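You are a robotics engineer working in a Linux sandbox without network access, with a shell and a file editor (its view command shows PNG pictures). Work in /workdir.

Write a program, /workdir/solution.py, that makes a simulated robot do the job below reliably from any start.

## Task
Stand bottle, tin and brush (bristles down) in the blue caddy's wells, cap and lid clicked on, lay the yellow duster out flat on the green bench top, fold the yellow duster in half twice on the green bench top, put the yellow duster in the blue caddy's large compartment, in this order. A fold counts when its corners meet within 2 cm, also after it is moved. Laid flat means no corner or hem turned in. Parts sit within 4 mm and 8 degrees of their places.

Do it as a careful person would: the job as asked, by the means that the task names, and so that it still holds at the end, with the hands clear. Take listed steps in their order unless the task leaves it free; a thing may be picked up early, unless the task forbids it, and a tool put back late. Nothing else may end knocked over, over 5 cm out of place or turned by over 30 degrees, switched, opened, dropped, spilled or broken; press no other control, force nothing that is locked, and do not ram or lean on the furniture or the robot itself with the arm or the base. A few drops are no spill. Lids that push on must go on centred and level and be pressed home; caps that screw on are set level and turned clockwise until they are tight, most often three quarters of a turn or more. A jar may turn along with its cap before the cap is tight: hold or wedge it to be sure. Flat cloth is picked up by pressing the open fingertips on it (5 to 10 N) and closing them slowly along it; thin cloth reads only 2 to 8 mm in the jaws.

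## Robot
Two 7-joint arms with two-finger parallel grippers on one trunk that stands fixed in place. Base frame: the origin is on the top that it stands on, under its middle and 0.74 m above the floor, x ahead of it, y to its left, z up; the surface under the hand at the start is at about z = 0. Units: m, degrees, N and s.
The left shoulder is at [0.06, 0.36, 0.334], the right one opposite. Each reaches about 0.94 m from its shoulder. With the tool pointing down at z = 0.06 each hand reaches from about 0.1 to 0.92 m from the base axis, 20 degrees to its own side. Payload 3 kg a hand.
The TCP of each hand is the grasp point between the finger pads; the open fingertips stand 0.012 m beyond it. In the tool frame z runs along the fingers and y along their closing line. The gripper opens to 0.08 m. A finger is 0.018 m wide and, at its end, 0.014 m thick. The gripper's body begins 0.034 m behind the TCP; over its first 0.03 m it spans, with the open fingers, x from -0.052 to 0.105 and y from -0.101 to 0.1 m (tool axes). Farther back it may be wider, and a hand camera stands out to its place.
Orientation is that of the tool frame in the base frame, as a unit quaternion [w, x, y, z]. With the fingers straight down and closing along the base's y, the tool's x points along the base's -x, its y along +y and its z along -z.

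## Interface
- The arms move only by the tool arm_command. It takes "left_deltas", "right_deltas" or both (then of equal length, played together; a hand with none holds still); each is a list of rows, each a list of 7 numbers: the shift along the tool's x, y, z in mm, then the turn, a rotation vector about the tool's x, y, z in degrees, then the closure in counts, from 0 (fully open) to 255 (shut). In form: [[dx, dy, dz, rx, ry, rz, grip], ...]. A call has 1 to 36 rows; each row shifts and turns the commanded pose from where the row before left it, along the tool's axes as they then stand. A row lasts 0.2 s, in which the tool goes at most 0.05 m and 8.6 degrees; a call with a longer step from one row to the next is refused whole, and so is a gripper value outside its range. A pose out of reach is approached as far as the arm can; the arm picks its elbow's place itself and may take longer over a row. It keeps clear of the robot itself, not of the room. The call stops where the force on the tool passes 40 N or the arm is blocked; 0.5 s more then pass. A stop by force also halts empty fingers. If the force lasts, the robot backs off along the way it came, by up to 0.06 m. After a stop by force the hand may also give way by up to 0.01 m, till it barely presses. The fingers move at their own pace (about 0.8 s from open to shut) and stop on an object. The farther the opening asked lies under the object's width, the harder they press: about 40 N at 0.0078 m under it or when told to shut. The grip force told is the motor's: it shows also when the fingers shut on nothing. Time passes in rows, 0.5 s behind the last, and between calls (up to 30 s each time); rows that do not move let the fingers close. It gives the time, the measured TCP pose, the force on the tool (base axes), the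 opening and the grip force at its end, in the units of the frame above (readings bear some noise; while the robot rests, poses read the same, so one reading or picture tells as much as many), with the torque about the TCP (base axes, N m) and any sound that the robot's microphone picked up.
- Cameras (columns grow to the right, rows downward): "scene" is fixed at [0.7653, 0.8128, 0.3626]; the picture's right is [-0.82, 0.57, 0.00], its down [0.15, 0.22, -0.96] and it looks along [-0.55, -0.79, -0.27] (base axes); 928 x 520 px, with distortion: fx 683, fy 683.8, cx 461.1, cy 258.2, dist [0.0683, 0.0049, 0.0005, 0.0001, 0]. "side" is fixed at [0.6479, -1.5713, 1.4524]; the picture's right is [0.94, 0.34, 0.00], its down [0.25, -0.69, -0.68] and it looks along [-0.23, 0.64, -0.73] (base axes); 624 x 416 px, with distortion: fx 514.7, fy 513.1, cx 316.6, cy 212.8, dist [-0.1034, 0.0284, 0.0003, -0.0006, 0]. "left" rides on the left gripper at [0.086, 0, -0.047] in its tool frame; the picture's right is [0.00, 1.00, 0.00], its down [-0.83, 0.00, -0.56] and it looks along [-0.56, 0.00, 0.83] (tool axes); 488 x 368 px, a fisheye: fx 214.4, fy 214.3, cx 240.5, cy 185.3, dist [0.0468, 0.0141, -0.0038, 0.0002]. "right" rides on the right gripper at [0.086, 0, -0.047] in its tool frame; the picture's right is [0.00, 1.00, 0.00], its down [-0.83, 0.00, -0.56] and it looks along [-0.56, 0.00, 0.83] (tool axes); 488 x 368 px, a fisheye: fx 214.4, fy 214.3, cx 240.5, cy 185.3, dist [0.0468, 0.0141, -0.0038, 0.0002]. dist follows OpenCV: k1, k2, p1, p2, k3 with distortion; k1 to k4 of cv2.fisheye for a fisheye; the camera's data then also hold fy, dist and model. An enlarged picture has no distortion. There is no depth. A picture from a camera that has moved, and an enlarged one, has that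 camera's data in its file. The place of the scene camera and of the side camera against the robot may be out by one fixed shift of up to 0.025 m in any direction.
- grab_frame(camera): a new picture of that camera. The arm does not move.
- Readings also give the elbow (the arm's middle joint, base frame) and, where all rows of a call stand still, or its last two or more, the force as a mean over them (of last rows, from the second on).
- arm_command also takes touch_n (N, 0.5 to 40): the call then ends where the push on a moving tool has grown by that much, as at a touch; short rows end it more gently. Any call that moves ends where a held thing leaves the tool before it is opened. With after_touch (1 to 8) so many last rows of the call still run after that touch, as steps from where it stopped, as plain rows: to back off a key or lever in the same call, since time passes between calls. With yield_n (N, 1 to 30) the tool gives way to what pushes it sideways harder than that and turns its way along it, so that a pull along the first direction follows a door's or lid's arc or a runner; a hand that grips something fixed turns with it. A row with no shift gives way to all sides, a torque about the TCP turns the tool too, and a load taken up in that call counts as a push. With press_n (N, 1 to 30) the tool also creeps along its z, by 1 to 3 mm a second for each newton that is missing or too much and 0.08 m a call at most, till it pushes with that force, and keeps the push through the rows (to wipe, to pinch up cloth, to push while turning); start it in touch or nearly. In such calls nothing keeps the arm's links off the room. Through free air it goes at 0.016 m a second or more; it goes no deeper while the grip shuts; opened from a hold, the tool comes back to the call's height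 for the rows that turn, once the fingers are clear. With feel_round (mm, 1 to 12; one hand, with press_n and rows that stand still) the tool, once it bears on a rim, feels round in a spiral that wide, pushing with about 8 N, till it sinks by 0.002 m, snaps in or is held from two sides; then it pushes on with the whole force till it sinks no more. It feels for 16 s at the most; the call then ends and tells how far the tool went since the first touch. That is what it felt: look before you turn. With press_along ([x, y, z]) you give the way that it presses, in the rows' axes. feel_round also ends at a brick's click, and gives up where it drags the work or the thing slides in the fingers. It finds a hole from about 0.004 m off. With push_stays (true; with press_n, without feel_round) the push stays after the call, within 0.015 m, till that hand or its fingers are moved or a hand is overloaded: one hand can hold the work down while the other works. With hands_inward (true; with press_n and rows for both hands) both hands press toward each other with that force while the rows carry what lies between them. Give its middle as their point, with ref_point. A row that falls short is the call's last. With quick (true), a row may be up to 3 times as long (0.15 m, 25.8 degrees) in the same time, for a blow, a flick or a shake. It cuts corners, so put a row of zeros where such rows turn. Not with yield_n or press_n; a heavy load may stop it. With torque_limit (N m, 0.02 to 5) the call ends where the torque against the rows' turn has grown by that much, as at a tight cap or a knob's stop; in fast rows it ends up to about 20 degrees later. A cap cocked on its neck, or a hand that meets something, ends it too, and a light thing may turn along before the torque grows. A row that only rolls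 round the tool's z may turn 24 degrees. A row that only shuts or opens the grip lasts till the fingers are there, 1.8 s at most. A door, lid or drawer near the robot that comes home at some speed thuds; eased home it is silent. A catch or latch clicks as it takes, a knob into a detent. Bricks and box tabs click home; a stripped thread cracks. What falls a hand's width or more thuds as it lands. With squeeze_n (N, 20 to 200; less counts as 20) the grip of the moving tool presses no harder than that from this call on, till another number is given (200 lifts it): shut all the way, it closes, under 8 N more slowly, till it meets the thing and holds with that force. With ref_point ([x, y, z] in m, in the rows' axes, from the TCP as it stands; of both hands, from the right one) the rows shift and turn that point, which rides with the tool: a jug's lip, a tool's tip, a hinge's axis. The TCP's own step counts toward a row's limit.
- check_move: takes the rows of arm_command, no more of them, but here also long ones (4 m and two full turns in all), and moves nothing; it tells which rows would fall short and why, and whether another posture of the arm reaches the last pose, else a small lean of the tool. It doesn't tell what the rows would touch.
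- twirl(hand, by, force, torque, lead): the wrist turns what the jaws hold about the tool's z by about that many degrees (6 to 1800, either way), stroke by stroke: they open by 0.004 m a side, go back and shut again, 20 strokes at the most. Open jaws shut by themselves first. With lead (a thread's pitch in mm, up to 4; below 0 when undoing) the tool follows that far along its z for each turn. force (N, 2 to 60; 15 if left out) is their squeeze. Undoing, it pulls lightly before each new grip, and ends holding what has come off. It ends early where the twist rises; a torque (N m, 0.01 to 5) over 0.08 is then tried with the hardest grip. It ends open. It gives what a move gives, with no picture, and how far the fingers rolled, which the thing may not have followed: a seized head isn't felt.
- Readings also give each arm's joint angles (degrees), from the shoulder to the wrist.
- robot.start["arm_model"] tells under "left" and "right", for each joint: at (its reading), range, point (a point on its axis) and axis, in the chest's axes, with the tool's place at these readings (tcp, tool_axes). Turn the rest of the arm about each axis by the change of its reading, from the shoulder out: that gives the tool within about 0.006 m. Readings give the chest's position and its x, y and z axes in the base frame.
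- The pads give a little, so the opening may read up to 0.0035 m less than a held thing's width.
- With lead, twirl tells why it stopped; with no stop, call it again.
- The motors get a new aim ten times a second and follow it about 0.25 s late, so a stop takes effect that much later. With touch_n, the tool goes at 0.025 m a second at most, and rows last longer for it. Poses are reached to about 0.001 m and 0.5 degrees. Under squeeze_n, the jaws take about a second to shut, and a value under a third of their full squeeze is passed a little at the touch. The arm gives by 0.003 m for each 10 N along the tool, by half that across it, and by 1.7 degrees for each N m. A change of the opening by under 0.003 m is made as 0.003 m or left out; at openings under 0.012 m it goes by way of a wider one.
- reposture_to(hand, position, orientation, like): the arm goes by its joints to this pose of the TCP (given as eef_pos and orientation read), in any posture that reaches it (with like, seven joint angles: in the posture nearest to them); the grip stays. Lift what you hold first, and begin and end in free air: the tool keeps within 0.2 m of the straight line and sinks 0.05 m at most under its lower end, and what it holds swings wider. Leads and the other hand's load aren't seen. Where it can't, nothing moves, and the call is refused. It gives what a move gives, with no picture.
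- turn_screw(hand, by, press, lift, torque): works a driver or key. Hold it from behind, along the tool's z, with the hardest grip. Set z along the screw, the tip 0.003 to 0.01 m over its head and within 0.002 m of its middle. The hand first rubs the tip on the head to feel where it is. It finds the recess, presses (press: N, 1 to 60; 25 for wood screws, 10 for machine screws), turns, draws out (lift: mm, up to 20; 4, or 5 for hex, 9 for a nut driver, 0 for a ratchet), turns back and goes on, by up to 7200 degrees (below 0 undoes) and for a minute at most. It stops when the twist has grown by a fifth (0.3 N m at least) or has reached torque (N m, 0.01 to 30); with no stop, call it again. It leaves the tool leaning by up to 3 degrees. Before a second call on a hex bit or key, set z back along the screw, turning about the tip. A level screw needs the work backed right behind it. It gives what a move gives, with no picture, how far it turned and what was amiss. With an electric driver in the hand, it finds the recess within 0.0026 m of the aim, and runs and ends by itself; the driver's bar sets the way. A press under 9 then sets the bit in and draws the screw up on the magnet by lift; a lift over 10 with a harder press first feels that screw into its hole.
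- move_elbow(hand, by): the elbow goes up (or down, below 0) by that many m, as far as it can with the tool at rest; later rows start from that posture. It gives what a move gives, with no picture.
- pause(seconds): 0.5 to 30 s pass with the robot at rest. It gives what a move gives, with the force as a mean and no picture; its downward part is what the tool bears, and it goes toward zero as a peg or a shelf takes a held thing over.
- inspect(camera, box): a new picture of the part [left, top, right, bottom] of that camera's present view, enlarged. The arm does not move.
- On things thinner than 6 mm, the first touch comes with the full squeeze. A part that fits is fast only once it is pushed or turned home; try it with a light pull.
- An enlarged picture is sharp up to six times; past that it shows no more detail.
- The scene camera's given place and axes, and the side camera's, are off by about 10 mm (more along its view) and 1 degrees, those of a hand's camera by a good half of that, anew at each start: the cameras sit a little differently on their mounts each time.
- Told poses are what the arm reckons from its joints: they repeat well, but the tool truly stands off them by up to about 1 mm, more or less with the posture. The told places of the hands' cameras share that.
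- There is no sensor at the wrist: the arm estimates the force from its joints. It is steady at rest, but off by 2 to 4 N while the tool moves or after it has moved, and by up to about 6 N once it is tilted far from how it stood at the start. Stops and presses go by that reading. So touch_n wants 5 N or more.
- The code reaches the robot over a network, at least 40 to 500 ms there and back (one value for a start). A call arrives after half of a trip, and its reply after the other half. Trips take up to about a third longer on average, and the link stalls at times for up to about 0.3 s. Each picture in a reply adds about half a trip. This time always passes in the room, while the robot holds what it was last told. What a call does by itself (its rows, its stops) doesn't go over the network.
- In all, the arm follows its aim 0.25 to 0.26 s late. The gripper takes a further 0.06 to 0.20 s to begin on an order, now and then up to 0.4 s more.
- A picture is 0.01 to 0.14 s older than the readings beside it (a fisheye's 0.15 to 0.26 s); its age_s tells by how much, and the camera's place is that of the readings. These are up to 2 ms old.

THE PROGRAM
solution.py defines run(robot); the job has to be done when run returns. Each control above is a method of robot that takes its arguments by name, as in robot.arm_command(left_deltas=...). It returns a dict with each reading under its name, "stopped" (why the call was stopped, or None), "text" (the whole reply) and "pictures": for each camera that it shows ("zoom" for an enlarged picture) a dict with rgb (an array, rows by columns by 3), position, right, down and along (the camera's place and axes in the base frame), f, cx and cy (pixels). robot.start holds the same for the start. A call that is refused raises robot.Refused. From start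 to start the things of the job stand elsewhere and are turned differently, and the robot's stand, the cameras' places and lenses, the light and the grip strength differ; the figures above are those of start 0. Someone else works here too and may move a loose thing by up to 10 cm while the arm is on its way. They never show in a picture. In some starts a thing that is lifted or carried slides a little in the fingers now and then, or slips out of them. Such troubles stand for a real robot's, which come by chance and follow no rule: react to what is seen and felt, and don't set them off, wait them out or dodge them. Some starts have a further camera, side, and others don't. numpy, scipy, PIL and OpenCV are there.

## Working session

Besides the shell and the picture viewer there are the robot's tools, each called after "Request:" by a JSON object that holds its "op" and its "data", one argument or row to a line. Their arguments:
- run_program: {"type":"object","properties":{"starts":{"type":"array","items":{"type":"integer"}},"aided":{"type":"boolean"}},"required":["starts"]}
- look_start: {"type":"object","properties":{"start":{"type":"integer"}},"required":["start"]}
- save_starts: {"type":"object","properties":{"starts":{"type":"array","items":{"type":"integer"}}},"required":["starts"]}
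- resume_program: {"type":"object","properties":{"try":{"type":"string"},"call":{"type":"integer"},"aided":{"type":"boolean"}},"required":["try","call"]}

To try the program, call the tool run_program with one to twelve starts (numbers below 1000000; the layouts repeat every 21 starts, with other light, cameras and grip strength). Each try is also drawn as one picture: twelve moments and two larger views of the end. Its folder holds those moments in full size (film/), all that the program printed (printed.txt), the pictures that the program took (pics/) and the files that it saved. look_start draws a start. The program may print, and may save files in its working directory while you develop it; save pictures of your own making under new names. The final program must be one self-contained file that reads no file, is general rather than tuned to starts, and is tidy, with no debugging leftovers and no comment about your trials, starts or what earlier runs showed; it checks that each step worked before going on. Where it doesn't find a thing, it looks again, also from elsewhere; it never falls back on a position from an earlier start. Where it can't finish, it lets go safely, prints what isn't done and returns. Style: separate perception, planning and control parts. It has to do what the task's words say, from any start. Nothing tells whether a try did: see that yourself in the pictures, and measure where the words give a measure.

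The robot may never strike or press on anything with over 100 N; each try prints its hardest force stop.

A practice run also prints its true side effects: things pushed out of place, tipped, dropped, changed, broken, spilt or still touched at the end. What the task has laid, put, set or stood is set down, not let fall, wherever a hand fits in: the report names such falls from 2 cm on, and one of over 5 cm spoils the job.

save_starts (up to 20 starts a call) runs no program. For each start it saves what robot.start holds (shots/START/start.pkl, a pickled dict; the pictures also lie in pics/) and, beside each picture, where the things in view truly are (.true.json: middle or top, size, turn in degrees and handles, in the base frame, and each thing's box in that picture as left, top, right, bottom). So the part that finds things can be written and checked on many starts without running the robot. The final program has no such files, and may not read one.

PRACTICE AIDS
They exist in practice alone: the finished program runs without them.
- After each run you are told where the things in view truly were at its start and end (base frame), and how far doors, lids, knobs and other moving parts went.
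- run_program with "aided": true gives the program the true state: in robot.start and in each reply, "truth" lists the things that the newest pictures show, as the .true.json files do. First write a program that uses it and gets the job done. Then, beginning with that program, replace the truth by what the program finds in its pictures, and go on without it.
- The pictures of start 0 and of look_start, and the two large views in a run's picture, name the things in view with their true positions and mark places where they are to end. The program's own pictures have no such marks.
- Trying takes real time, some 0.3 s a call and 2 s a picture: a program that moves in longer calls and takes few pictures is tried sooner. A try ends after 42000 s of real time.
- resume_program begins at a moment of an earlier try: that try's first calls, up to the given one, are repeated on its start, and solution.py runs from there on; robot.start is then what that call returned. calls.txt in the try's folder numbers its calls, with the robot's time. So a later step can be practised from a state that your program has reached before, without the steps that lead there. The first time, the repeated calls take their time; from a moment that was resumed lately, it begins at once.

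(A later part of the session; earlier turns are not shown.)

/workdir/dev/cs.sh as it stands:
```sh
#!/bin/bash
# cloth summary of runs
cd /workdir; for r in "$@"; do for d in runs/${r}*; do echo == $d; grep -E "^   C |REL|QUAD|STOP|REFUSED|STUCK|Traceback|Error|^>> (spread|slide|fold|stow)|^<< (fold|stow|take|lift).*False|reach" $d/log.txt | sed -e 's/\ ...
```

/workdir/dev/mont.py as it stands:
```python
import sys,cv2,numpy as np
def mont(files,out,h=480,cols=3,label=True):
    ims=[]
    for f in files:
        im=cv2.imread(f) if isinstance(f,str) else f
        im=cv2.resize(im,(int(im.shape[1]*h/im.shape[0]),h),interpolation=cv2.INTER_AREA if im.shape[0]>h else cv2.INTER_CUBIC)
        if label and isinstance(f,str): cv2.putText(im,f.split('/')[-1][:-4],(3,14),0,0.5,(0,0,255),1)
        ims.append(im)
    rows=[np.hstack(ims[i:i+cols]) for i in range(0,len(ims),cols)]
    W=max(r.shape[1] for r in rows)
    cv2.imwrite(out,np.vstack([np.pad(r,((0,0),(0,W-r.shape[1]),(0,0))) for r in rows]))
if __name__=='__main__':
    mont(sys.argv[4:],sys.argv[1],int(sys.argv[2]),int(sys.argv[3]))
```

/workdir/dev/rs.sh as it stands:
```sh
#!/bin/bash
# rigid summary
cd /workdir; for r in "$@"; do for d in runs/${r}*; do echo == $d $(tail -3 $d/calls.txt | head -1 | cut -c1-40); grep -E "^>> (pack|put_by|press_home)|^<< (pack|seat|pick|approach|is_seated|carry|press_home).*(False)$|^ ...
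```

Request:
{"op": "run_program", "data": {
  "starts": [4,20],
  "aided": true
}}

```text
start 4: the program ran to its end; ended at 385 s after 247 calls; force stops 2, the hardest at 40 N; side effects: none; picture: runs/076_start4/film.png
truly, at the start (base frame, m): spray bottle middle [0.025, 0.18, 0.051], turned 133.0 degrees; polish tin middle [0.111, 0.212, 0.025], turned 133.0 degrees; grille brush middle [0.219, 0.311, 0.025], turned 133.0 degrees; teal cap middle [0.081, 0.135, 0.02], turned 133.0 degrees; red lid middle [0.17, 0.267, 0.014], turned 133.0 degrees; yellow duster middle [0.354, -0.015, 0.019], its own corners [[0.332, -0.123, 0.001], [0.287, -0.022, 0.001], [0.302, -0.011, 0.013], [0.46, -0.025, 0.001]], 25% lying open; green bench top top [0.248, -0.177, 0.0], turned 135.0 degrees; blue caddy's large compartment top [0.636, -0.24, 0.004], turned 135.0 degrees; blue caddy middle [0.608, -0.269, 0.013], turned 135.0 degrees
truly, at the end (base frame, m): spray bottle middle [0.59, -0.396, 0.047], turned 137.0 degrees; polish tin middle [0.546, -0.352, 0.021], turned 2.0 degrees; grille brush middle [0.491, -0.299, 0.021], turned 136.0 degrees; teal cap middle [0.59, -0.396, 0.084], turned 147.0 degrees; red lid middle [0.546, -0.352, 0.037], turned 11.0 degrees; yellow duster middle [0.637, -0.238, 0.008], its own corners [[0.552, -0.219, 0.02], [0.543, -0.204, 0.012], [0.54, -0.208, 0.009], [0.541, -0.221, 0.008]], 27% lying open; green bench top top [0.248, -0.177, 0.0], turned 135.0 degrees; blue caddy's large compartment top [0.637, -0.241, 0.004], turned 135.0 degrees; blue caddy middle [0.609, -0.27, 0.013], turned 135.0 degrees; care kit board middle [0.134, 0.233, 0.004], turned 133.0 degrees

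start 20: the program ran to its end; ended at 267 s after 336 calls; force stops 0; side effects: none; picture: runs/076_start20/film.png
truly, at the start (base frame, m): spray bottle middle [0.026, 0.184, 0.051], turned 130.0 degrees; polish tin middle [0.113, 0.212, 0.025], turned 130.0 degrees; grille brush middle [0.225, 0.305, 0.025], turned 130.0 degrees; teal cap middle [0.079, 0.136, 0.02], turned 130.0 degrees; red lid middle [0.174, 0.263, 0.014], turned 130.0 degrees; yellow duster middle [0.354, -0.015, 0.019], its own corners [[0.332, -0.123, 0.001], [0.287, -0.022, 0.001], [0.302, -0.011, 0.013], [0.46, -0.025, 0.001]], 25% lying open; green bench top top [0.248, -0.177, 0.0], turned 135.0 degrees; blue caddy's large compartment top [0.636, -0.24, 0.004], turned 135.0 degrees; blue caddy middle [0.608, -0.269, 0.013], turned 135.0 degrees
truly, at the end (base frame, m): spray bottle middle [0.586, -0.394, 0.047], turned 131.0 degrees; polish tin middle [0.542, -0.349, 0.021], turned 12.0 degrees; grille brush middle [0.491, -0.298, 0.021], turned -45.0 degrees; teal cap middle [0.586, -0.394, 0.084], turned 70.0 degrees; red lid middle [0.45, -0.312, 0.032], turned 12.0 degrees; yellow duster middle [0.354, -0.015, 0.019], its own corners [[0.332, -0.123, 0.001], [0.287, -0.022, 0.001], [0.302, -0.011, 0.013], [0.46, -0.025, 0.001]], 25% lying open; green bench top top [0.248, -0.177, 0.0], turned 135.0 degrees; blue caddy's large compartment top [0.635, -0.24, 0.004], turned 135.0 degrees; blue caddy middle [0.607, -0.269, 0.013], turned 135.0 degrees; panel kit board middle [0.405, -0.238, -0.186], turned 135.0 degrees; camera module middle [0.525, -0.464, -0.169], turned 135.0 degrees; reader module middle [0.607, -0.383, -0.172], turned 135.0 degrees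; orange t-shirt middle [0.365, -0.671, 0.044], its own corners (two of the hem, then the upper outer ends) [[0.426, -0.599, 0.004], [0.371, -0.692, 0.002], [0.331, -0.523, 0.012], [0.456, -0.665, 0.001]], the middle of its top edge [0.264, -0.727, 0.004], 12% lying open; speaker module middle [0.593, -0.532, -0.172], turned 135.0 degrees; grey terminal plug middle [0.439, -0.573, -0.175], turned 135.0 degrees; lens ring middle [0.674, -0.45, -0.181], turned 135.0 degrees
Stopped, since the lid could not be put in its place. Not done: put the lid in its place; lay out, fold and stow the duster.
```

```bash
cd /workdir && bash dev/rs.sh 076 | cut -c1-900; bash dev/cs.sh 076
```

```text
== runs/076_start20 334 265.5 s arm_command
>> pack bottle)|  #24 check right hand would fall short: row 4 (row 4: the arm would meet the robot's body; short by|>> pack tin)|     STOP stopped in row 7 (right hand): the held thing left the tool; the commanded pose is now the|      T tin [0.5685 0.0523 0.024 ] yaw -43.0 tilt 90|<< carry  None|>> put_by tin|<< seat  False|      T tin [0.5671 0.0523 0.037 ] yaw -42.0 tilt 89|>> put_by tin|      T tin [0.5834 0.0078 0.035 ] yaw 52.0 tilt 11|      T tin [0.5827 0.0085 0.021 ] yaw 53.0 tilt 10|>> pack brush)|>> pack cap)|  #198 check right hand would fall short: row 10 (row 10: the arm would meet the robot's body; short|  #199 check right hand would fall short: row 10 (row 10: the arm would meet the robot's body; short|  #200 check right hand would fall short: row 10 (row 10: the arm would meet the robot's body; short|     STOP stopped in row 8 (right hand): the held thing left the tool;
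Stopped, since the lid could not be put in its place. Not done: put the lid in its place; lay out, fold and stow the duster.
== runs/076_start4 245 384.6 s grab_frame
>> pack bottle)|>> pack tin)|>> pack brush)|>> pack cap)|     STOP stopped in row 34 (right hand): the held thing left the tool; the commanded pose is now th|<< carry  None|>> put_by cap|<< seat  False|>> put_by cap|<< seat  False|>> press_home cap|     * heard : snap|>> pack lid)|  #141 check right hand would fall short: row 3, 4 (row 3: the arm would meet the robot's body; shor|     * heard : snap|>> press_home lid|     STOP stopped in row 5 (left hand): the force on the tool passed its limit at 40 N (the readings|     STOP stopped in row 7 (left hand): the force on the tool passed its limit at 40 N (the readings|     STOP stopped in row 1 (right hand): the held thing left the tool; the commanded pose is now the|
== runs/076_start20
     STOP stopped in row 8 (right hand): the force on the tool changed by as much as was asked; the commanded 
     STOP stopped in row 7 (right hand): the held thing left the tool; the commanded pose is now the measured 
     STOP stopped in row 4 (right hand): the force on the tool changed by as much as was asked; the commanded 
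     STOP stopped in row 6 (right hand): the force on the tool changed by as much as was asked; the commanded 
     STOP stopped in row 7 (right hand): the force on the tool changed by as much as was asked; the commanded 
     STOP stopped in row 8 (right hand): the held thing left the tool; the commanded pose is now the measured 
     STOP stopped in row 7 (right hand): the force on the tool changed by as much as was asked; the commanded 
     STOP stopped in row 5 (right hand): the held thing left the tool; the commanded pose is now the measured 
334 265.5 s arm_command
== runs/076_start4
     STOP stopped in row 8 (right hand): the force on the tool changed by as much as was asked; the commanded 
     STOP stopped in row 6 (right hand): the force on the tool changed by as much as was asked; the commanded 
     STOP stopped in row 7 (right hand): the force on the tool changed by as much as was asked; the commanded 
     STOP stopped in row 34 (right hand): the held thing left the tool; the commanded pose is now the measured
     STOP stopped in row 6 (right hand): the force on the tool changed by as much as was asked; the commanded 
     STOP stopped in row 2 (right hand): the force on the tool changed by as much as was asked; the commanded 
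     STOP stopped in row 7 (right hand): the force on the tool changed by as much as was asked; the commanded 
   C  [[322, 148, 1], [218, 187, 1], [221, 206, 13], [343, 308, 1]] open 0.25 top 0.068
   QUAD [190. 161. 111. 131.] dent 59 skew -10
>> spread
   C  [[454, 420, 1], [452, 145, 1], [157, 147, 2], [189, 411, 19]] open 0.92 top 0.022
   QUAD [292. 274. 266. 265.] dent 16 skew 27
>> slide
     STOP stopped in row 5 (left hand): the force on the tool passed its limit at 40 N (the readings are from 
   C  [[455, 421, 1], [452, 144, 1], [158, 146, 2], [189, 411, 19]] open 0.92 top 0.022
   QUAD [290. 277. 265. 268.] dent 19 skew 25
>> spread
   C  [[443, 390, 1], [467, 102, 2], [175, 94, 5], [153, 350, 4]] open 0.93 top 0.025
   QUAD [293. 287. 289. 256.] dent 7 skew 0
>> slide
   C  [[443, 448, 1], [478, 158, 1], [188, 117, 1], [154, 406, 1]] open 0.99 top 0.01
   QUAD [290. 290. 289. 286.] dent 5 skew 9
>> slide
   C  [[443, 448, 1], [480, 156, 1], [187, 118, 1], [153, 407, 1]] open 0.99 top 0.01
   QUAD [292. 292. 290. 288.] dent 4 skew 4
>> fold_once
     STOP stopped in row 7 (left hand): the force on the tool passed its limit at 40 N (the readings are from 
>> fold_again
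   C  [[472, 197, 4], [462, 190, 2], [165, 202, 1], [206, 224, 1]] open 0.51 top 0.013
   QUAD [303. 137. 298. 132.] dent 8 skew 3
     * left hand out of reach, approached as far as the a : row 8 (row 8: the arm would meet the other arm; short by 0.025 m and 0.0 degrees)
<< take  False
   C  [[472, 197, 4], [462, 190, 2], [165, 202, 1], [206, 224, 1]] open 0.51 top 0.013
   QUAD [303. 137. 297. 134.] dent 8 skew 2
     STOP stopped in row 1 (right hand): the held thing left the tool; the commanded pose is now the measured 
>> stow
   REL  [[-7, -13, -9, 30], [-2, -6, -8, 15], [8, 0, -4, -4]] at [0.18  0.209 0.005] max3 48 max2 47
   QUAD [147. 148. 144. 142.] dent 7 skew -4
   REL  [[10, -7, -6, 4], [1, 6, 1, -8], [8, 0, -3, -4]] at [0.535 0.234 0.012] max3 20 max2 17
   QUAD [154. 141. 142. 139.] dent 8 skew -1
245 384.6 s grab_frame
```

```bash
cd /workdir && f(){ sed -e 's/  */ /g; s/\b0\.\([0-9]\)/.\1/g; s/, \.0000, \.0000)/)/g' | grep -v "grab_frame$\|inspect$\|check ok$\|T duster\|track_caddy\|see_parts \[\] {}" | cut -c1-150; }; awk '/>> pack \(., lid/{p=1} p' runs/076_start20/log.txt | f | sed -n '10,50p'; awk '/>> pack \(., cap/{p=1} p' runs/076_start20/log.txt | f | grep -B4 -A3 "left the tool" | head -9; python3 dev/mont.py my/m1.png 330 4 $(ls runs/076_start20/pics/*.png | tail -8)
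```

```text
 #231 t197.7 w869 r [-.0621 .3097 .0362] [169.7 -14.9 .2] F [ 1. -1. 0.] gap .0491 gf 31 q [ 46 45 30 113 -27 19 -33]
 T lid [-.0622 .3097 .027 ] yaw 130.0 tilt 0
<< pick True
>> seat (., lid, (-.0623, .3101, .0240, 169.5996, -15, 0, .0660))
>> carry (., lid, (-.0623, .3101, .0240, 169.5996, -15, 0, .0660), (.6313, .1363, .0300, -.1323), .0620)
 #233 t205.7 w902 r [.4818 .0485 .0568] [ 65.1 -14.9 .1] F [0. 1. 0.] gap .0491 gf 31 q [ 23 13 -22 174 -26 -22 7]
 T lid [.4822 .0495 .047 ] yaw 25.0 tilt 0
 #234 t207.2 w909 r [.5615 .0883 .0851] [ 49.4 -14.5 .3] F [-0. -0. 2.] gap .0 gf 10 q [ 7 10 -10 162 -30 -6 23]
 STOP stopped in row 5 (right hand): the held thing left the tool; the commanded pose is now the measured 
 T lid [.5388 .0976 .032 ] yaw 12.0 tilt 30
<< carry None
>> put_by (., lid, (-.0623, .3101, .0240, 169.5996, -15, 0, .0660))
 #235 t209.2 w913 r [.561 .0878 .1603] [ 49.5 -14.6 .2] F [1. 0. 0.] gap .016 gf 0 q [-16 -9 24 165 16 9 -12]
<< put_by False
<< seat False
 #238 t211.4 w920 r [.3906 .2642 .3464] [99.6 20. 0. ] F [ 1. -0. 1.] gap .0801 gf 0 q [ -2 0 38 114 -6 85 -16]
 = see_parts [] {lid:(.5365, .1007, .0300, -.2640)}
>> approach (., lid)
 #241 t214.0 w929 swing r [.5367 .1003 .1698] [ 97.6 -15. -0. ] F [-1. 1. 0.] gap .0801 gf 0 q [ 17 -11 -10 162 27 20 -70]
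 #246 t215.7 w937 r [.5363 .101 .0873] [ 97.6 -15. -.2] F [2. 1. 0.] gap .066 gf 0 q [ 24 8 -10 156 66 12 -102]
 #248 t216.8 w941 r [.5364 .101 .1601] [ 97.4 -14.8 -.1] F [0. 2. 1.] gap .066 gf 0 q [ 21 -9 -13 162 28 18 -71]
<< approach None
 #252 t219.1 w950 r [.3882 .2622 .3472] [100.2 19.8 .1] F [ 1. -1. 0.] gap .0801 gf 0 q [ 17 0 20 114 -6 85 -17]
 = see_parts [] {lid:(.5367, .1002, .0300, -.1506)}
>> approach (., lid)
 #255 t221.6 w957 swing r [.5372 .0999 .1697] [ 97.6 -15.1 0. ] F [1. 0. 1.] gap .0801 gf 0 q [ 21 -11 -14 163 25 19 -69]
 #260 t223.4 w965 r [.5361 .1008 .0876] [ 97.7 -15. -0. ] F [ 1. -0. 0.] gap .066 gf 0 q [ 29 8 -14 156 67 12 -103]
 #262 t224.7 w969 r [.5365 .1005 .1603] [ 97.5 -15. -0. ] F [1. 1. 1.] gap .066 gf 0 q [ 25 -10 -18 163 26 18 -70]
<< approach None
 #266 t227.0 w977 r [.3888 .2637 .346 ] [100.2 20.1 .2] F [0. 0. 0.] gap .0801 gf 0 q [ 21 0 16 114 -6 85 -17]
 = see_parts [] {lid:(.5367, .1006, .0300, .0384)}
>> approach (., lid)
 #269 t229.6 w985 swing r [.5372 .1008 .1699] [ 97.5 -15.2 .2] F [1. 1. 1.] gap .0801 gf 0 q [ 17 -11 -10 162 27 20 -70]
 #275 t231.5 w995 r [.5363 .1003 .087 ] [ 97.6 -15.1 -.1] F [1. 0. 1.] gap .066 gf 0 q [ 24 7 -10 156 67 12 -103]
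 #277 t233.3 w1000 r [.5361 .1013 .1605] [ 97.6 -15.1 -.1] F [1. 1. 0.] gap .066 gf 0 q [ 21 -9 -13 162 28 18 -71]
<< approach None
 #281 t235.7 w1010 r [.389 .2638 .346 ] [99.9 20.2 -.1] F [ 0. -0. 0.] gap .0801 gf 0 q [ 17 0 19 113 -6 86 -17]
 = see_parts [] {lid:(.5370, .1003, .0300, -.1609)}
>> approach (., lid)
 #284 t238.3 w1019 swing r [.5367 .101 .1699] [ 97.4 -15. .1] F [1. 0. 1.] gap .0801 gf 0 q [ 21 -11 -14 163 24 19 -68]
 #290 t240.9 w1030 r [.5368 .0998 .0882] [ 97.6 -14.9 -.1] F [0. 1. 0.] gap .066 gf 0 q [ 29 7 -15 156 66 12 -103]
 #200 check right hand would fall short: row 10 (row 10: the arm would meet the robot's body; short by .017 m and .0 degrees; another postur
 #202 t169.8 w764 r [.5282 .0511 .1013] [177.8 -15.3 -.2] F [ 1. 2. -0.] gap .0252 gf 31 q [ -94 34 82 156 -40 40 -106]
 T cap [.5275 .0509 .096 ] yaw 130.0 tilt 0
 #203 t171.9 w773 r [.6327 .0734 .1585] [177.8 -15.3 -.3] F [-0. 0. -0.] gap .0 gf 23 q [ -91 37 82 138 -34 55 -115]
 STOP stopped in row 8 (right hand): the held thing left the tool; the commanded pose is now the measured 
 * heard : thud
 T cap [.601 .0495 .015 ] yaw 68.0 tilt 18
<< carry None
--
```

View /workdir/my/m1.png

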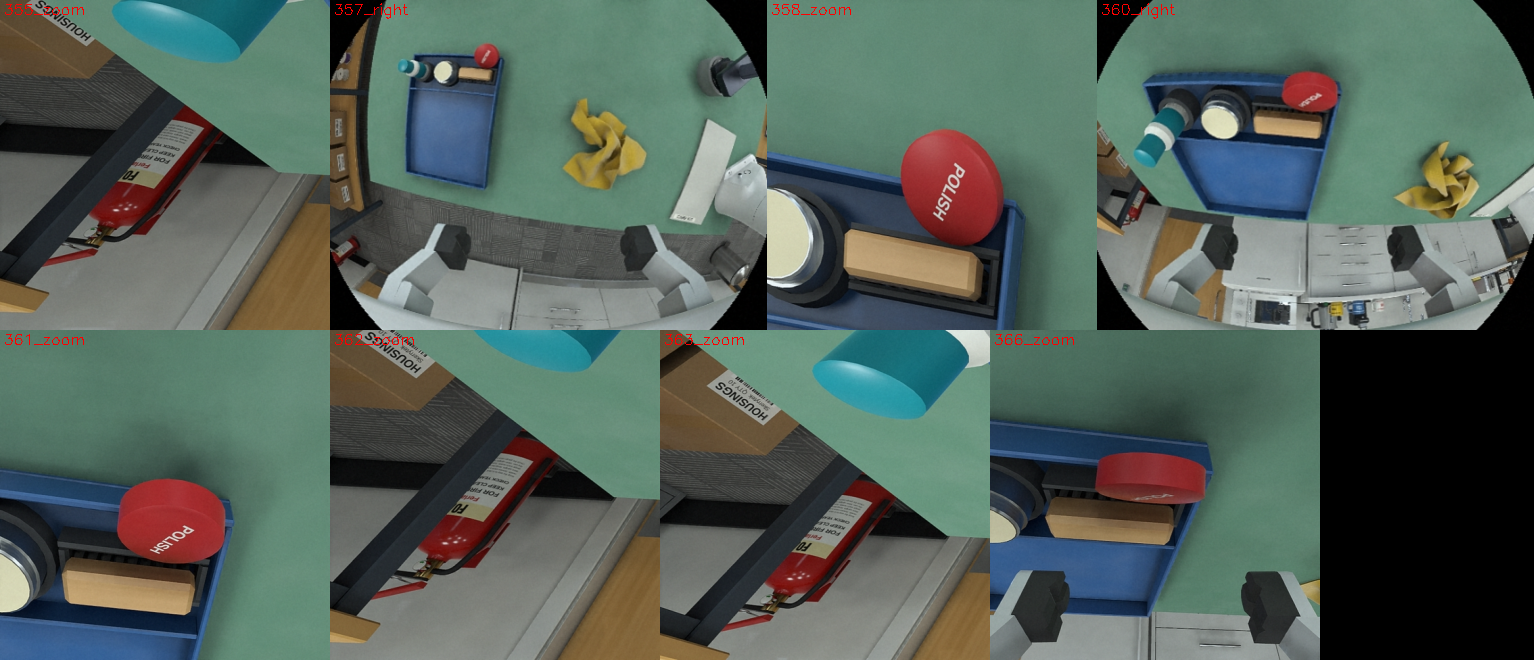

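```bash
cd /workdir; for r in 057_start10 057_start11 061_start12 061_start13 068_start14 068_start15 072_start16 072_start17 076_start4; do echo == $r; grep -E "^   C |REL|^>> (spread|slide|fold|stow)|^>> take" runs/$r/log.txt | sed -e 's/\(>> [sf][a-z_]*\).*/\1/; s/>> take (., //; s/\b0\.\([0-9]\)/.\1/g; s/, / /g; s/ open.*//; s/\.0000/0/g' | awk '/>> [sf]/{printf "%s ",$2; next} /^{/{if(n++<2)print; next} {print}' | cut -c1-170 | head -12; done; grep -A14 ">> spread" runs/076_start4/log.txt | head -24 | sed -e 's/  */ /g; s/\b0\.\([0-9]\)/.\1/g' | cut -c1-150
```

```text
== 057_start10
   C  [[322 148 1] [218 187 1] [221 206 13] [343 308 1]]
spread {right:(.3279 .1644 .0174 106.8567 10 0 .0500) left:(.3240 .3025 .0167 -121.4237 -5 0 .0500)})
   C  [[460 419 1] [464 133 1] [169 128 1] [175 410 3]]
spread {right:(.4204 .1457 .0179 181.2068 -15 0 .0500) left:(.2090 .1413 .0167 1.2068 5 0 .0500)})
   C  [[473 394 1] [464 105 1] [176 110 1] [180 393 1]]
slide    C  [[473 429 1] [471 134 1] [176 135 1] [181 429 1]]
fold_once fold_again    C  [[471 195 1] [465 194 2] [168 195 5] [173 193 4]]
stow    REL  [[3 -3 -3 3] [-3 -1 4 1] [7 1 -4 -4]] at [.162 .194 .006] max3 14 max2 9
   REL  [[17 -6 -7 -4] [-6 4 2 0] [7 5 -5 -6]] at [.546 .214 .012] max3 28 max2 25
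== 057_start11
   C  [[322 148 1] [218 187 1] [221 206 13] [343 308 1]]
spread {right:(.3295 .1644 .0174 106.9849 10 0 .0500) left:(.3250 .3026 .0167 -120.4995 -5 0 .0500)})
   C  [[459 408 1] [470 145 1] [175 127 1] [175 409 4]]
spread {right:(.4281 .1559 .0179 183.3693 -15 0 .0500) left:(.2157 .1434 .0167 3.3693 5 0 .0500)})
   C  [[481 366 1] [459 101 1] [175 126 12] [186 374 1]]
spread    C  [[462 416 6] [453 123 1] [158 134 1] [177 415 1]]
slide    C  [[462 416 6] [453 124 1] [158 133 1] [177 415 1]]
spread    C  [[469 395 1] [464 109 1] [177 108 5] [173 380 1]]
slide    C  [[469 431 1] [477 139 1] [182 129 2] [174 419 1]]
spread    C  [[465 421 2] [469 163 1] [172 158 1] [178 414 1]]
slide    C  [[469 394 1] [470 132 1] [173 127 1] [175 388 1]]
spread    C  [[473 366 1] [455 125 1] [177 139 1] [177 366 1]]
== 061_start12
   C  [[322 148 1] [218 187 1] [221 206 13] [343 308 1]]
spread {right:(.3283 .1642 .0174 107.0382 10 0 .0500) left:(.3239 .3025 .0167 -121.6382 -5 0 .0500)})
   C  [[456 416 1] [455 134 1] [160 129 1] [171 412 6]]
slide    C  [[455 393 1] [454 100 1] [162 94 1] [161 386 1]]
slide    C  [[456 392 1] [457 99 1] [161 95 1] [159 391 1]]
fold_once {right:(.4315 .2420 .0160 180.8301 0 0 .0400) left:(.1806 .2384 .0174 .8301 10 0 .0400)})
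== 061_start13
   C  [[322 148 1] [218 187 1] [221 206 13] [343 308 1]]
spread {right:(.3256 .1609 .0174 70.8016 10 0 .0600) left:(.3234 .3010 .0167 -121.3009 -5 0 .0500)})
   C  [[457 404 1] [431 129 1] [136 151 1] [200 412 12]]
slide    C  [[456 375 3] [430 83 1] [139 105 1] [180 390 17]]
spread {right:(.3889 .0984 .0179 176.2423 15 0 .0500) left:(.1791 .1122 .0167 -3.7577 5 0 .0500)})
   C  [[471 390 3] [461 100 6] [174 105 6] [196 385 18]]
slide    C  [[471 426 2] [471 133 5] [175 132 1] [190 421 15]]
fold_once fold_again    C  [[470 200 1] [467 194 2] [170 193 6] [187 210 1]]
stow    REL  [[-6 -8 -1 15] [3 -6 -8 11] [7 6 -7 -7]] at [.17  .201 .008] max3 32 max2 29
   REL  [[10 -5 -4 -1] [4 0 -4 0] [6 8 -6 -7]] at [.549 .214 .012] max3 20 max2 16
== 068_start14
   C  [[322 148 1] [218 187 1] [221 206 13] [343 308 1]]
spread {right:(.3265 .1635 .0174 70.7198 10 0 .0600) left:(.3115 .2818 .0167 -121.4508 -5 0 .0500)})
   C  [[435 407 1] [369 126 1] [92 204 2] [170 443 1]]
spread {right:(.3343 .1509 .0179 164.5111 15 0 .0500) left:(.1327 .2068 .0174 -15.4889 10 0 .0500)})
   C  [[437 400 1] [366 121 1] [91 196 2] [170 443 1]]
spread    C  [[440 392 1] [363 113 1] [89 192 3] [187 455 1]]
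spread    C  [[175 124 7] [441 144 13] [479 370 1] [183 371 2]]
spread    C  [[168 129 7] [453 143 14] [462 414 3] [171 410 2]]
slide    C  [[168 87 6] [453 97 10] [463 381 1] [167 379 1]]
spread    C  [[177 115 11] [445 102 1] [503 368 1] [208 400 1]]
slide    C  [[177 153 11] [459 127 8] [504 409 1] [209 441 1]]
spread    C  [[173 130 10] [456 138 10] [465 416 1] [173 407 1]]
== 068_start15
   C  [[322 148 1] [218 187 1] [221 206 13] [343 308 1]]
spread {right:(.3258 .1637 .0174 69.7751 10 0 .0600) left:(.3118 .2821 .0167 -120.6742 -5 0 .0500)})
   C  [[440 389 1] [357 121 1] [132 202 25] [187 430 1]]
spread {right:(.3549 .1635 .0174 72.6884 10 0 .0500) left:(.4152 .3570 .0160 -107.3116 0 0 .0500)})
   C  [[172 104 13] [446 90 20] [486 367 1] [192 381 1]]
slide    C  [[170 134 12] [453 122 19] [485 403 1] [192 424 1]]
slide    C  [[170 134 11] [455 113 15] [486 401 1] [190 426 1]]
fold_once fold_again    C  [[175 193 10] [462 203 19] [470 201 1] [173 197 2]]
stow    REL  [[0 -5 7 -2] [-6 3 6 -2] [-1 3 3 -3]] at [.18  .198 .006] max3 14 max2 14
   REL  [[-6 -6 17 -5] [-2 7 -5 -1] [-1 2 5 -4]] at [.531 .23  .01 ] max3 26 max2 26
== 072_start16
   C  [[322 148 1] [218 187 1] [221 206 13] [343 308 1]]
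spread {right:(.3277 .1659 .0174 107.0728 10 0 .0500) left:(.3231 .3034 .0167 -120.6587 -5 0 .0500)})
   C  [[459 416 4] [465 132 1] [170 128 1] [175 412 1]]
slide    C  [[463 391 1] [464 98 1] [170 94 1] [172 387 1]]
fold_once {right:(.4392 .2423 .0160 181.1457 0 0 .0400) left:(.1917 .2373 .0174 1.1457 10 0 .0400)})
fold_again    C  [[468 197 1] [464 192 2] [169 194 6] [173 200 4]]
stow    REL  [[1 -5 1 3] [3 0 -4 1] [3 2 -1 -3]] at [.171 .197 .004] max3 10 max2 9
   REL  [[9 -5 -3 0] [0 3 -2 -1] [1 3 -1 -3]] at [.535 .231 .01 ] max3 15 max2 14
== 072_start17
   C  [[322 148 1] [218 187 1] [221 206 13] [343 308 1]]
spread {right:(.3285 .1649 .0174 106.8899 10 0 .0500) left:(.3242 .3034 .0174 -120.5829 -10 0 .0500)})
   C  [[457 420 1] [448 138 1] [154 146 1] [191 412 14]]
spread {right:(.4050 .1534 .0179 178.7479 -15 0 .0500) left:(.1960 .1580 .0167 -1.2521 5 0 .0500)})
   C  [[471 390 1] [459 101 1] [175 101 6] [180 387 2]]
slide    C  [[472 420 1] [467 127 1] [174 126 1] [180 416 1]]
slide    C  [[474 419 1] [470 124 1] [173 127 1] [179 418 1]]
fold_once fold_again    C  [[471 197 1] [465 194 2] [171 195 6] [177 194 5]]
stow    REL  [[1 -3 -2 4] [0 -2 2 0] [6 6 -5 -6]] at [.167 .193 .007] max3 14 max2 7
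   REL  [[5 -2 -3 1] [-1 1 1 -1] [7 6 -6 -6]] at [.534 .236 .014] max3 14 max2 8
== 076_start4
   C  [[322 148 1] [218 187 1] [221 206 13] [343 308 1]]
spread {right:(.3299 .1636 .0174 107.2991 10 0 .0500) left:(.3239 .3024 .0174 -121.2332 -10 0 .0500)})
   C  [[454 420 1] [452 145 1] [157 147 2] [189 411 19]]
slide    C  [[455 421 1] [452 144 1] [158 146 2] [189 411 19]]
spread {right:(.4100 .1560 .0179 179.8963 -15 0 .0500) left:(.1998 .1564 .0167 -.1037 5 0 .0500)})
   C  [[443 390 1] [467 102 2] [175 94 5] [153 350 4]]
slide    C  [[443 448 1] [478 158 1] [188 117 1] [154 406 1]]
slide    C  [[443 448 1] [480 156 1] [187 118 1] [153 407 1]]
fold_once fold_again    C  [[472 197 4] [462 190 2] [165 202 1] [206 224 1]]
   C  [[472 197 4] [462 190 2] [165 202 1] [206 224 1]]
stow    REL  [[-7 -13 -9 30] [-2 -6 -8 15] [8 0 -4 -4]] at [.18  .209 .005] max3 48 max2 47
   REL  [[10 -7 -6 4] [1 6 1 -8] [8 0 -3 -4]] at [.535 .234 .012] max3 20 max2 17
>> spread (., ([.3197 .395 ], 90, ((.2900, .3300), (.2800, .2850), (.2350, .2250), (.1000, .0800), (.0370, .0250), (.0000, .0165)), 0), 0)
 #162 check ok
>> take (., {right:(.3299, .1636, .0174, 107.2991, 10, .0000, .0500), left:(.3239, .3024, .0174, -121.2332, -10, .0000, .0500)})
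 #163 t233.8 w976 l [.3251 .3026 .0621] [-121.1 -10.1 -.2] F [ 3. -1. 0.] gap .0499 gf 0 q [ 6 33 35 125 -18 35 -113]
 #163 t233.8 w976 r [.3299 .1631 .0596] [107.3 10. -0. ] F [ 0. -3. -0.] gap .0499 gf 0 q [ 65 13 -22 153 4 25 -23]
 #164 grab_frame
 = duster_is_gone [] False
 #165 t235.4 w983 l [.3246 .3019 .0175] [-121.1 -10.1 -.2] F [ 2. -2. 0.] gap .0499 gf 0 q [ 10 39 31 123 -22 31 -111]
 #165 t235.4 w983 r [.3292 .1642 .017 ] [107.3 10. -0. ] F [2. 0. 0.] gap .0499 gf 0 q [ 61 21 -17 151 10 18 -27]
 T duster [[.322, .148, .001], [.218, .187, .001], [.222, .206, .017], [.344, .308, .001]] open .26 .068
 #166 t239.4 w1013 l [.3243 .3017 .0153] [-120.9 -9.6 -.1] F [0. 0. 7.] gap .0141 gf 0 q [ 10 39 30 123 -22 30 -110]
 #166 t239.4 w1013 r [.3295 .1638 .0138] [107.4 9.7 0. ] F [-4. -3. 7.] gap .0145 gf 0 q [ 61 22 -16 151 10 17 -27]
 T duster [[.332, .151, .001], [.219, .187, .001], [.223, .209, .021], [.336, .31, .009]] open .25 .067
 #167 t240.8 w1026 l [.3243 .3012 .0154] [-120.9 -10.1 -0. ] F [ 0. -1. 4.] gap .0033 gf 20 q [ 10 39 30 123 -22 31 -111]
 #167 t240.8 w1026 r [.3302 .1635 .0139] [107.4 9.8 -0. ] F [-1. -0. 3.] gap .002 gf 20 q [ 61 22 -16 151 10 17 -27]
--
>> spread (., ([.3197 .125 ], -90, ((.2900, .3300), (.2800, .2850), (.2350, .2250), (.1000, .0800), (.0370, .0250), (.0000, .0165)), 0), 0)
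 #181 check ok
>> take (., {right:(.4100, .1560, .0179, 179.8963, -15, .0000, .0500), left:(.1998, .1564, .0167, -.1037, 5, .0000, .0500)})
 #182 t273.3 w1197 l [.2006 .1566 .0598] [-.3 5.1 -.2] F [1. 0. 1.] gap .0497 gf 0 q [ 24 21 35 144 -26 26 37]
 #182 t273.3 w1197 r [.4097 .1551 .06 ] [179.8 -15.2 -.2] F [1. 1. 1.] gap .0499 gf 0 q [ 69 16 -39 150 53 32 -153]
 #183 grab_frame
 = duster_is_gone [] False
 #184 t274.9 w1203 l [.1994 .1561 .0163] [.1 4.9 .1] F [2. 0. 1.] gap .0497 gf 0 q [ 30 28 27 142 -34 20 43]
```

```bash
cd /workdir && python3 dev/mont.py my/m1.png 380 4 $(ls runs/076_start4/pics/*zoom.png | tail -11)
```

```text
(no output)
```

View /workdir/my/m1.png

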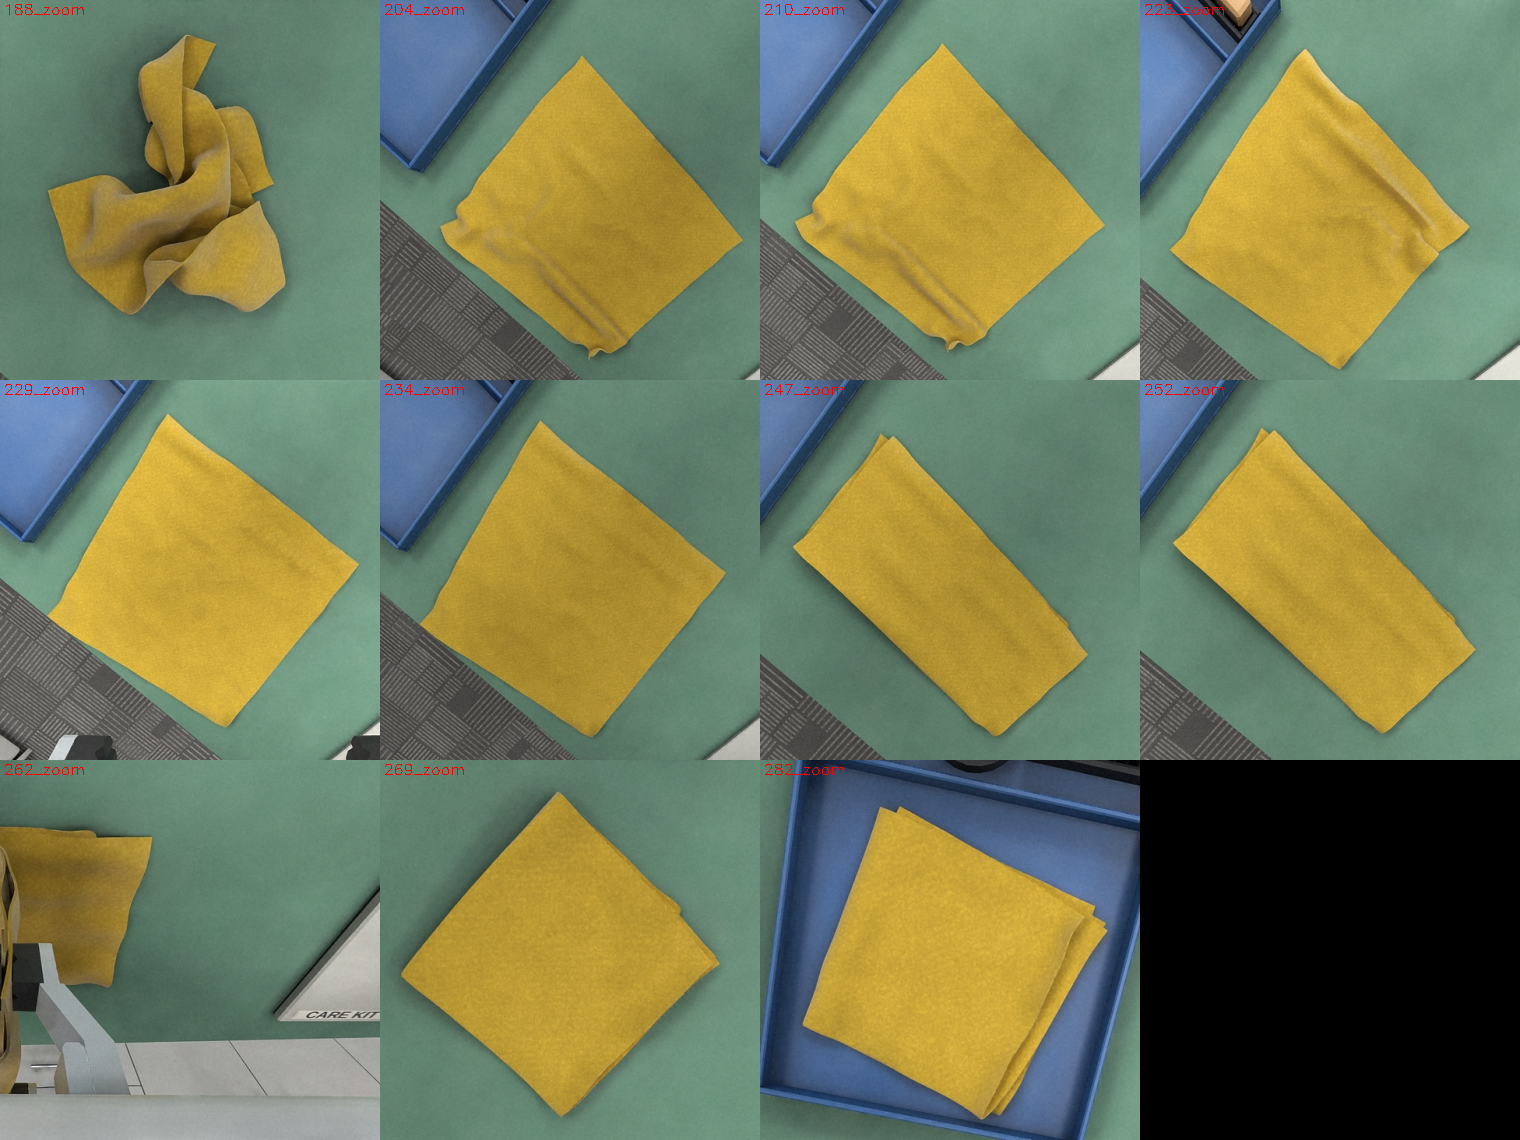

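```bash
cd /workdir; wc -l src/*.py; cat src/a_common.py src/g_run.py
```

```text
  149 src/a_common.py
  410 src/b_see.py
  437 src/c_plan.py
  159 src/d_control.py
  257 src/e_job.py
  186 src/f_fold.py
   15 src/g_run.py
 1613 total
"""Packs the panel-care kit into its caddy, then lays out, folds and stows the duster.

Everything is reckoned in the bench frame: the base frame turned so that u runs along the
bench and v across it.  Lengths are in metres, angles in degrees.
"""
from collections import namedtuple
from itertools import chain, combinations, islice, product

import cv2
import numpy as np
from scipy.spatial import cKDTree
from scipy.spatial.transform import Rotation


# ======================================================================================
# Geometry and the shapes of things
# ======================================================================================

def turn(axes, *angles):
    """Rotation matrix of successive turns about the moving axes."""
    return Rotation.from_euler(axes, angles if len(angles) > 1 else angles[0], degrees=True).as_matrix()


def heading(angle):
    return np.array([np.cos(np.radians(angle)), np.sin(np.radians(angle))])


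def bearing(vector):
    return float(np.degrees(np.arctan2(vector[1], vector[0])))


def wrap(angle, about=0.0, period=360.0):
    """The equivalent of an angle that is nearest to another."""
    return about + (angle - about + period / 2) % period - period / 2


def length(vector):
    return np.linalg.norm(vector, axis=-1)


def unit(vector):
    return vector / np.maximum(length(vector)[..., None], 1e-12)


def left_of(vector):
    """A level vector turned a quarter anticlockwise."""
    return vector @ [[0, 1], [-1, 0]]


def ring(radius, z, count=96):
    return np.column_stack([radius * heading(np.arange(count) * 360 / count).T, np.full(count, z)])


def corners(half_u, half_v, z):
    return np.array([[half_u, half_v, z], [-half_u, half_v, z], [-half_u, -half_v, z], [half_u, -half_v, z]])


def lathe(*profile):
    """Points of a round body, from (radius, height) pairs."""
    return np.vstack([ring(radius, z) for radius, z in profile])


UP = np.array([0.0, 0.0, 1.0])
TO_BENCH = turn('Z', 45)
BENCH = (-0.29, 0.89, -0.34, 0.44)          # u and v limits of the bench top
HANDS = ('left', 'right')
FINGERS_DOWN = np.diag([-1.0, 1.0, -1.0])


def on_bench(point, margin=0.0):
    return BENCH[0] + margin < point[0] < BENCH[1] - margin and BENCH[2] + margin < point[1] < BENCH[3] - margin


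class Pose(namedtuple('Pose', 'u v z yaw pitch roll gap', defaults=(0.0, 0.0, 0.08))):
    """A hand's pose.  At yaw 0 its camera is on the -u side and its jaws close along v;
    a positive pitch points the fingers toward the camera's side."""

    @property
    def point(self):
        return np.array(self[:3])

    @property
    def axes(self):
        return turn('Z', self.yaw) @ FINGERS_DOWN @ turn('XY', self.roll, self.pitch)

    def but(self, **changes):
        return self._replace(**changes)

    def shifted(self, du=0.0, dv=0.0, dz=0.0):
        return self.but(u=self.u + du, v=self.v + dv, z=self.z + dz)


class Place(namedtuple('Place', 'u v z yaw tilt roll', defaults=(0.0, 0.0, 0.0))):
    """Where a thing's own frame is: its foot's middle, and how it is turned."""

    @property
    def point(self):
        return np.array(self[:3])

    @property
    def axes(self):
        return turn('ZYX', self.yaw, self.tilt, self.roll)

    def carry(self, points):
        return self.point + np.asarray(points) @ self.axes.T

    @property
    def upright(self):
        return self.tilt == 0 and self.roll == 0


CADDY_HALF, CADDY_FLOOR, CADDY_RIM = (0.110, 0.145), 0.004, 0.023
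COMPARTMENT = (0.0, 0.040)                  # middle of the large compartment, in the caddy
COMPARTMENT_HALF = (0.106, 0.101)
BOARD_TOP = 0.008
DUSTER_SIDE = 0.296

# colour: the colour that a part is known by;  patch: points of the surface of that colour
# hull: points of the whole part;  width: across the jaws;  grip: height of the grasp point
# well: its place in the caddy;  seat: height of its foot there;  mouth: height where it enters
# host: the part that it clicks on to
Part = namedtuple('Part', 'colour patch hull width height grip well seat mouth host', defaults=(None,))

CAP_HULL = lathe((0.0125, 0.0), (0.0125, 0.0225))
LID_HULL = lathe((0.025, 0.0), (0.025, 0.0125))
BRUSH_BACK = np.vstack([corners(0.0335, 0.0095, 0.017), corners(0.035, 0.009, 0.019), corners(0.033, 0.011, 0.019),
                        corners(0.035, 0.009, 0.031), corners(0.033, 0.011, 0.031), corners(0.032, 0.008, 0.034)])
PARTS = {
    'bottle': Part('teal', lathe((0.0169, 0.0295), (0.0169, 0.0552)),
                   lathe((0.017, 0.0), (0.017, 0.063), (0.0095, 0.079), (0.005, 0.086)),
                   0.034, 0.086, 0.052, (0.074, -0.103), CADDY_FLOOR, 0.026),
    'tin': Part('cream', ring(0.0205, 0.0338), lathe((0.024, 0.0), (0.024, 0.034)),
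                0.048, 0.034, 0.036, (0.012, -0.103), CADDY_FLOOR, 0.018),
    'brush': Part('wood', BRUSH_BACK, np.vstack([BRUSH_BACK, corners(0.032, 0.009, 0.0)]),
                  0.022, 0.034, 0.034, (-0.062, -0.103), CADDY_FLOOR, 0.020),
    'cap': Part('teal', CAP_HULL, CAP_HULL, 0.026, 0.023, 0.0165, (0.074, -0.103), 0.0725, 0.090, 'bottle'),
    'lid': Part('red', LID_HULL, LID_HULL, 0.050, 0.013, 0.0160, (0.012, -0.103), 0.030, 0.038, 'tin'),
}


def seat_of(name, caddy):
    """The place where a part is to end."""
    return Place(*caddy.carry([*PARTS[name].well, PARTS[name].seat]), caddy.yaw)


def in_caddy(point, caddy, margin=0.0):
    return (np.abs((point - caddy.point) @ caddy.axes)[:2] < np.add(CADDY_HALF, margin)).all()




def run(robot):
    station = Station(robot)
    undone = [f'put the {name} in its place' for name in PARTS] + ['lay out, fold and stow the duster']
    try:
        station.get_ready()
        packer = Packer(station)
        for name in PARTS:
            packer.pack(name)
            del undone[0]
        Folder(station).put_away()
    except (Stuck, robot.Refused) as reason:
        station.clear_hands()
        print(f'Stopped, since {reason}. Not done: {"; ".join(undone)}.')
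```

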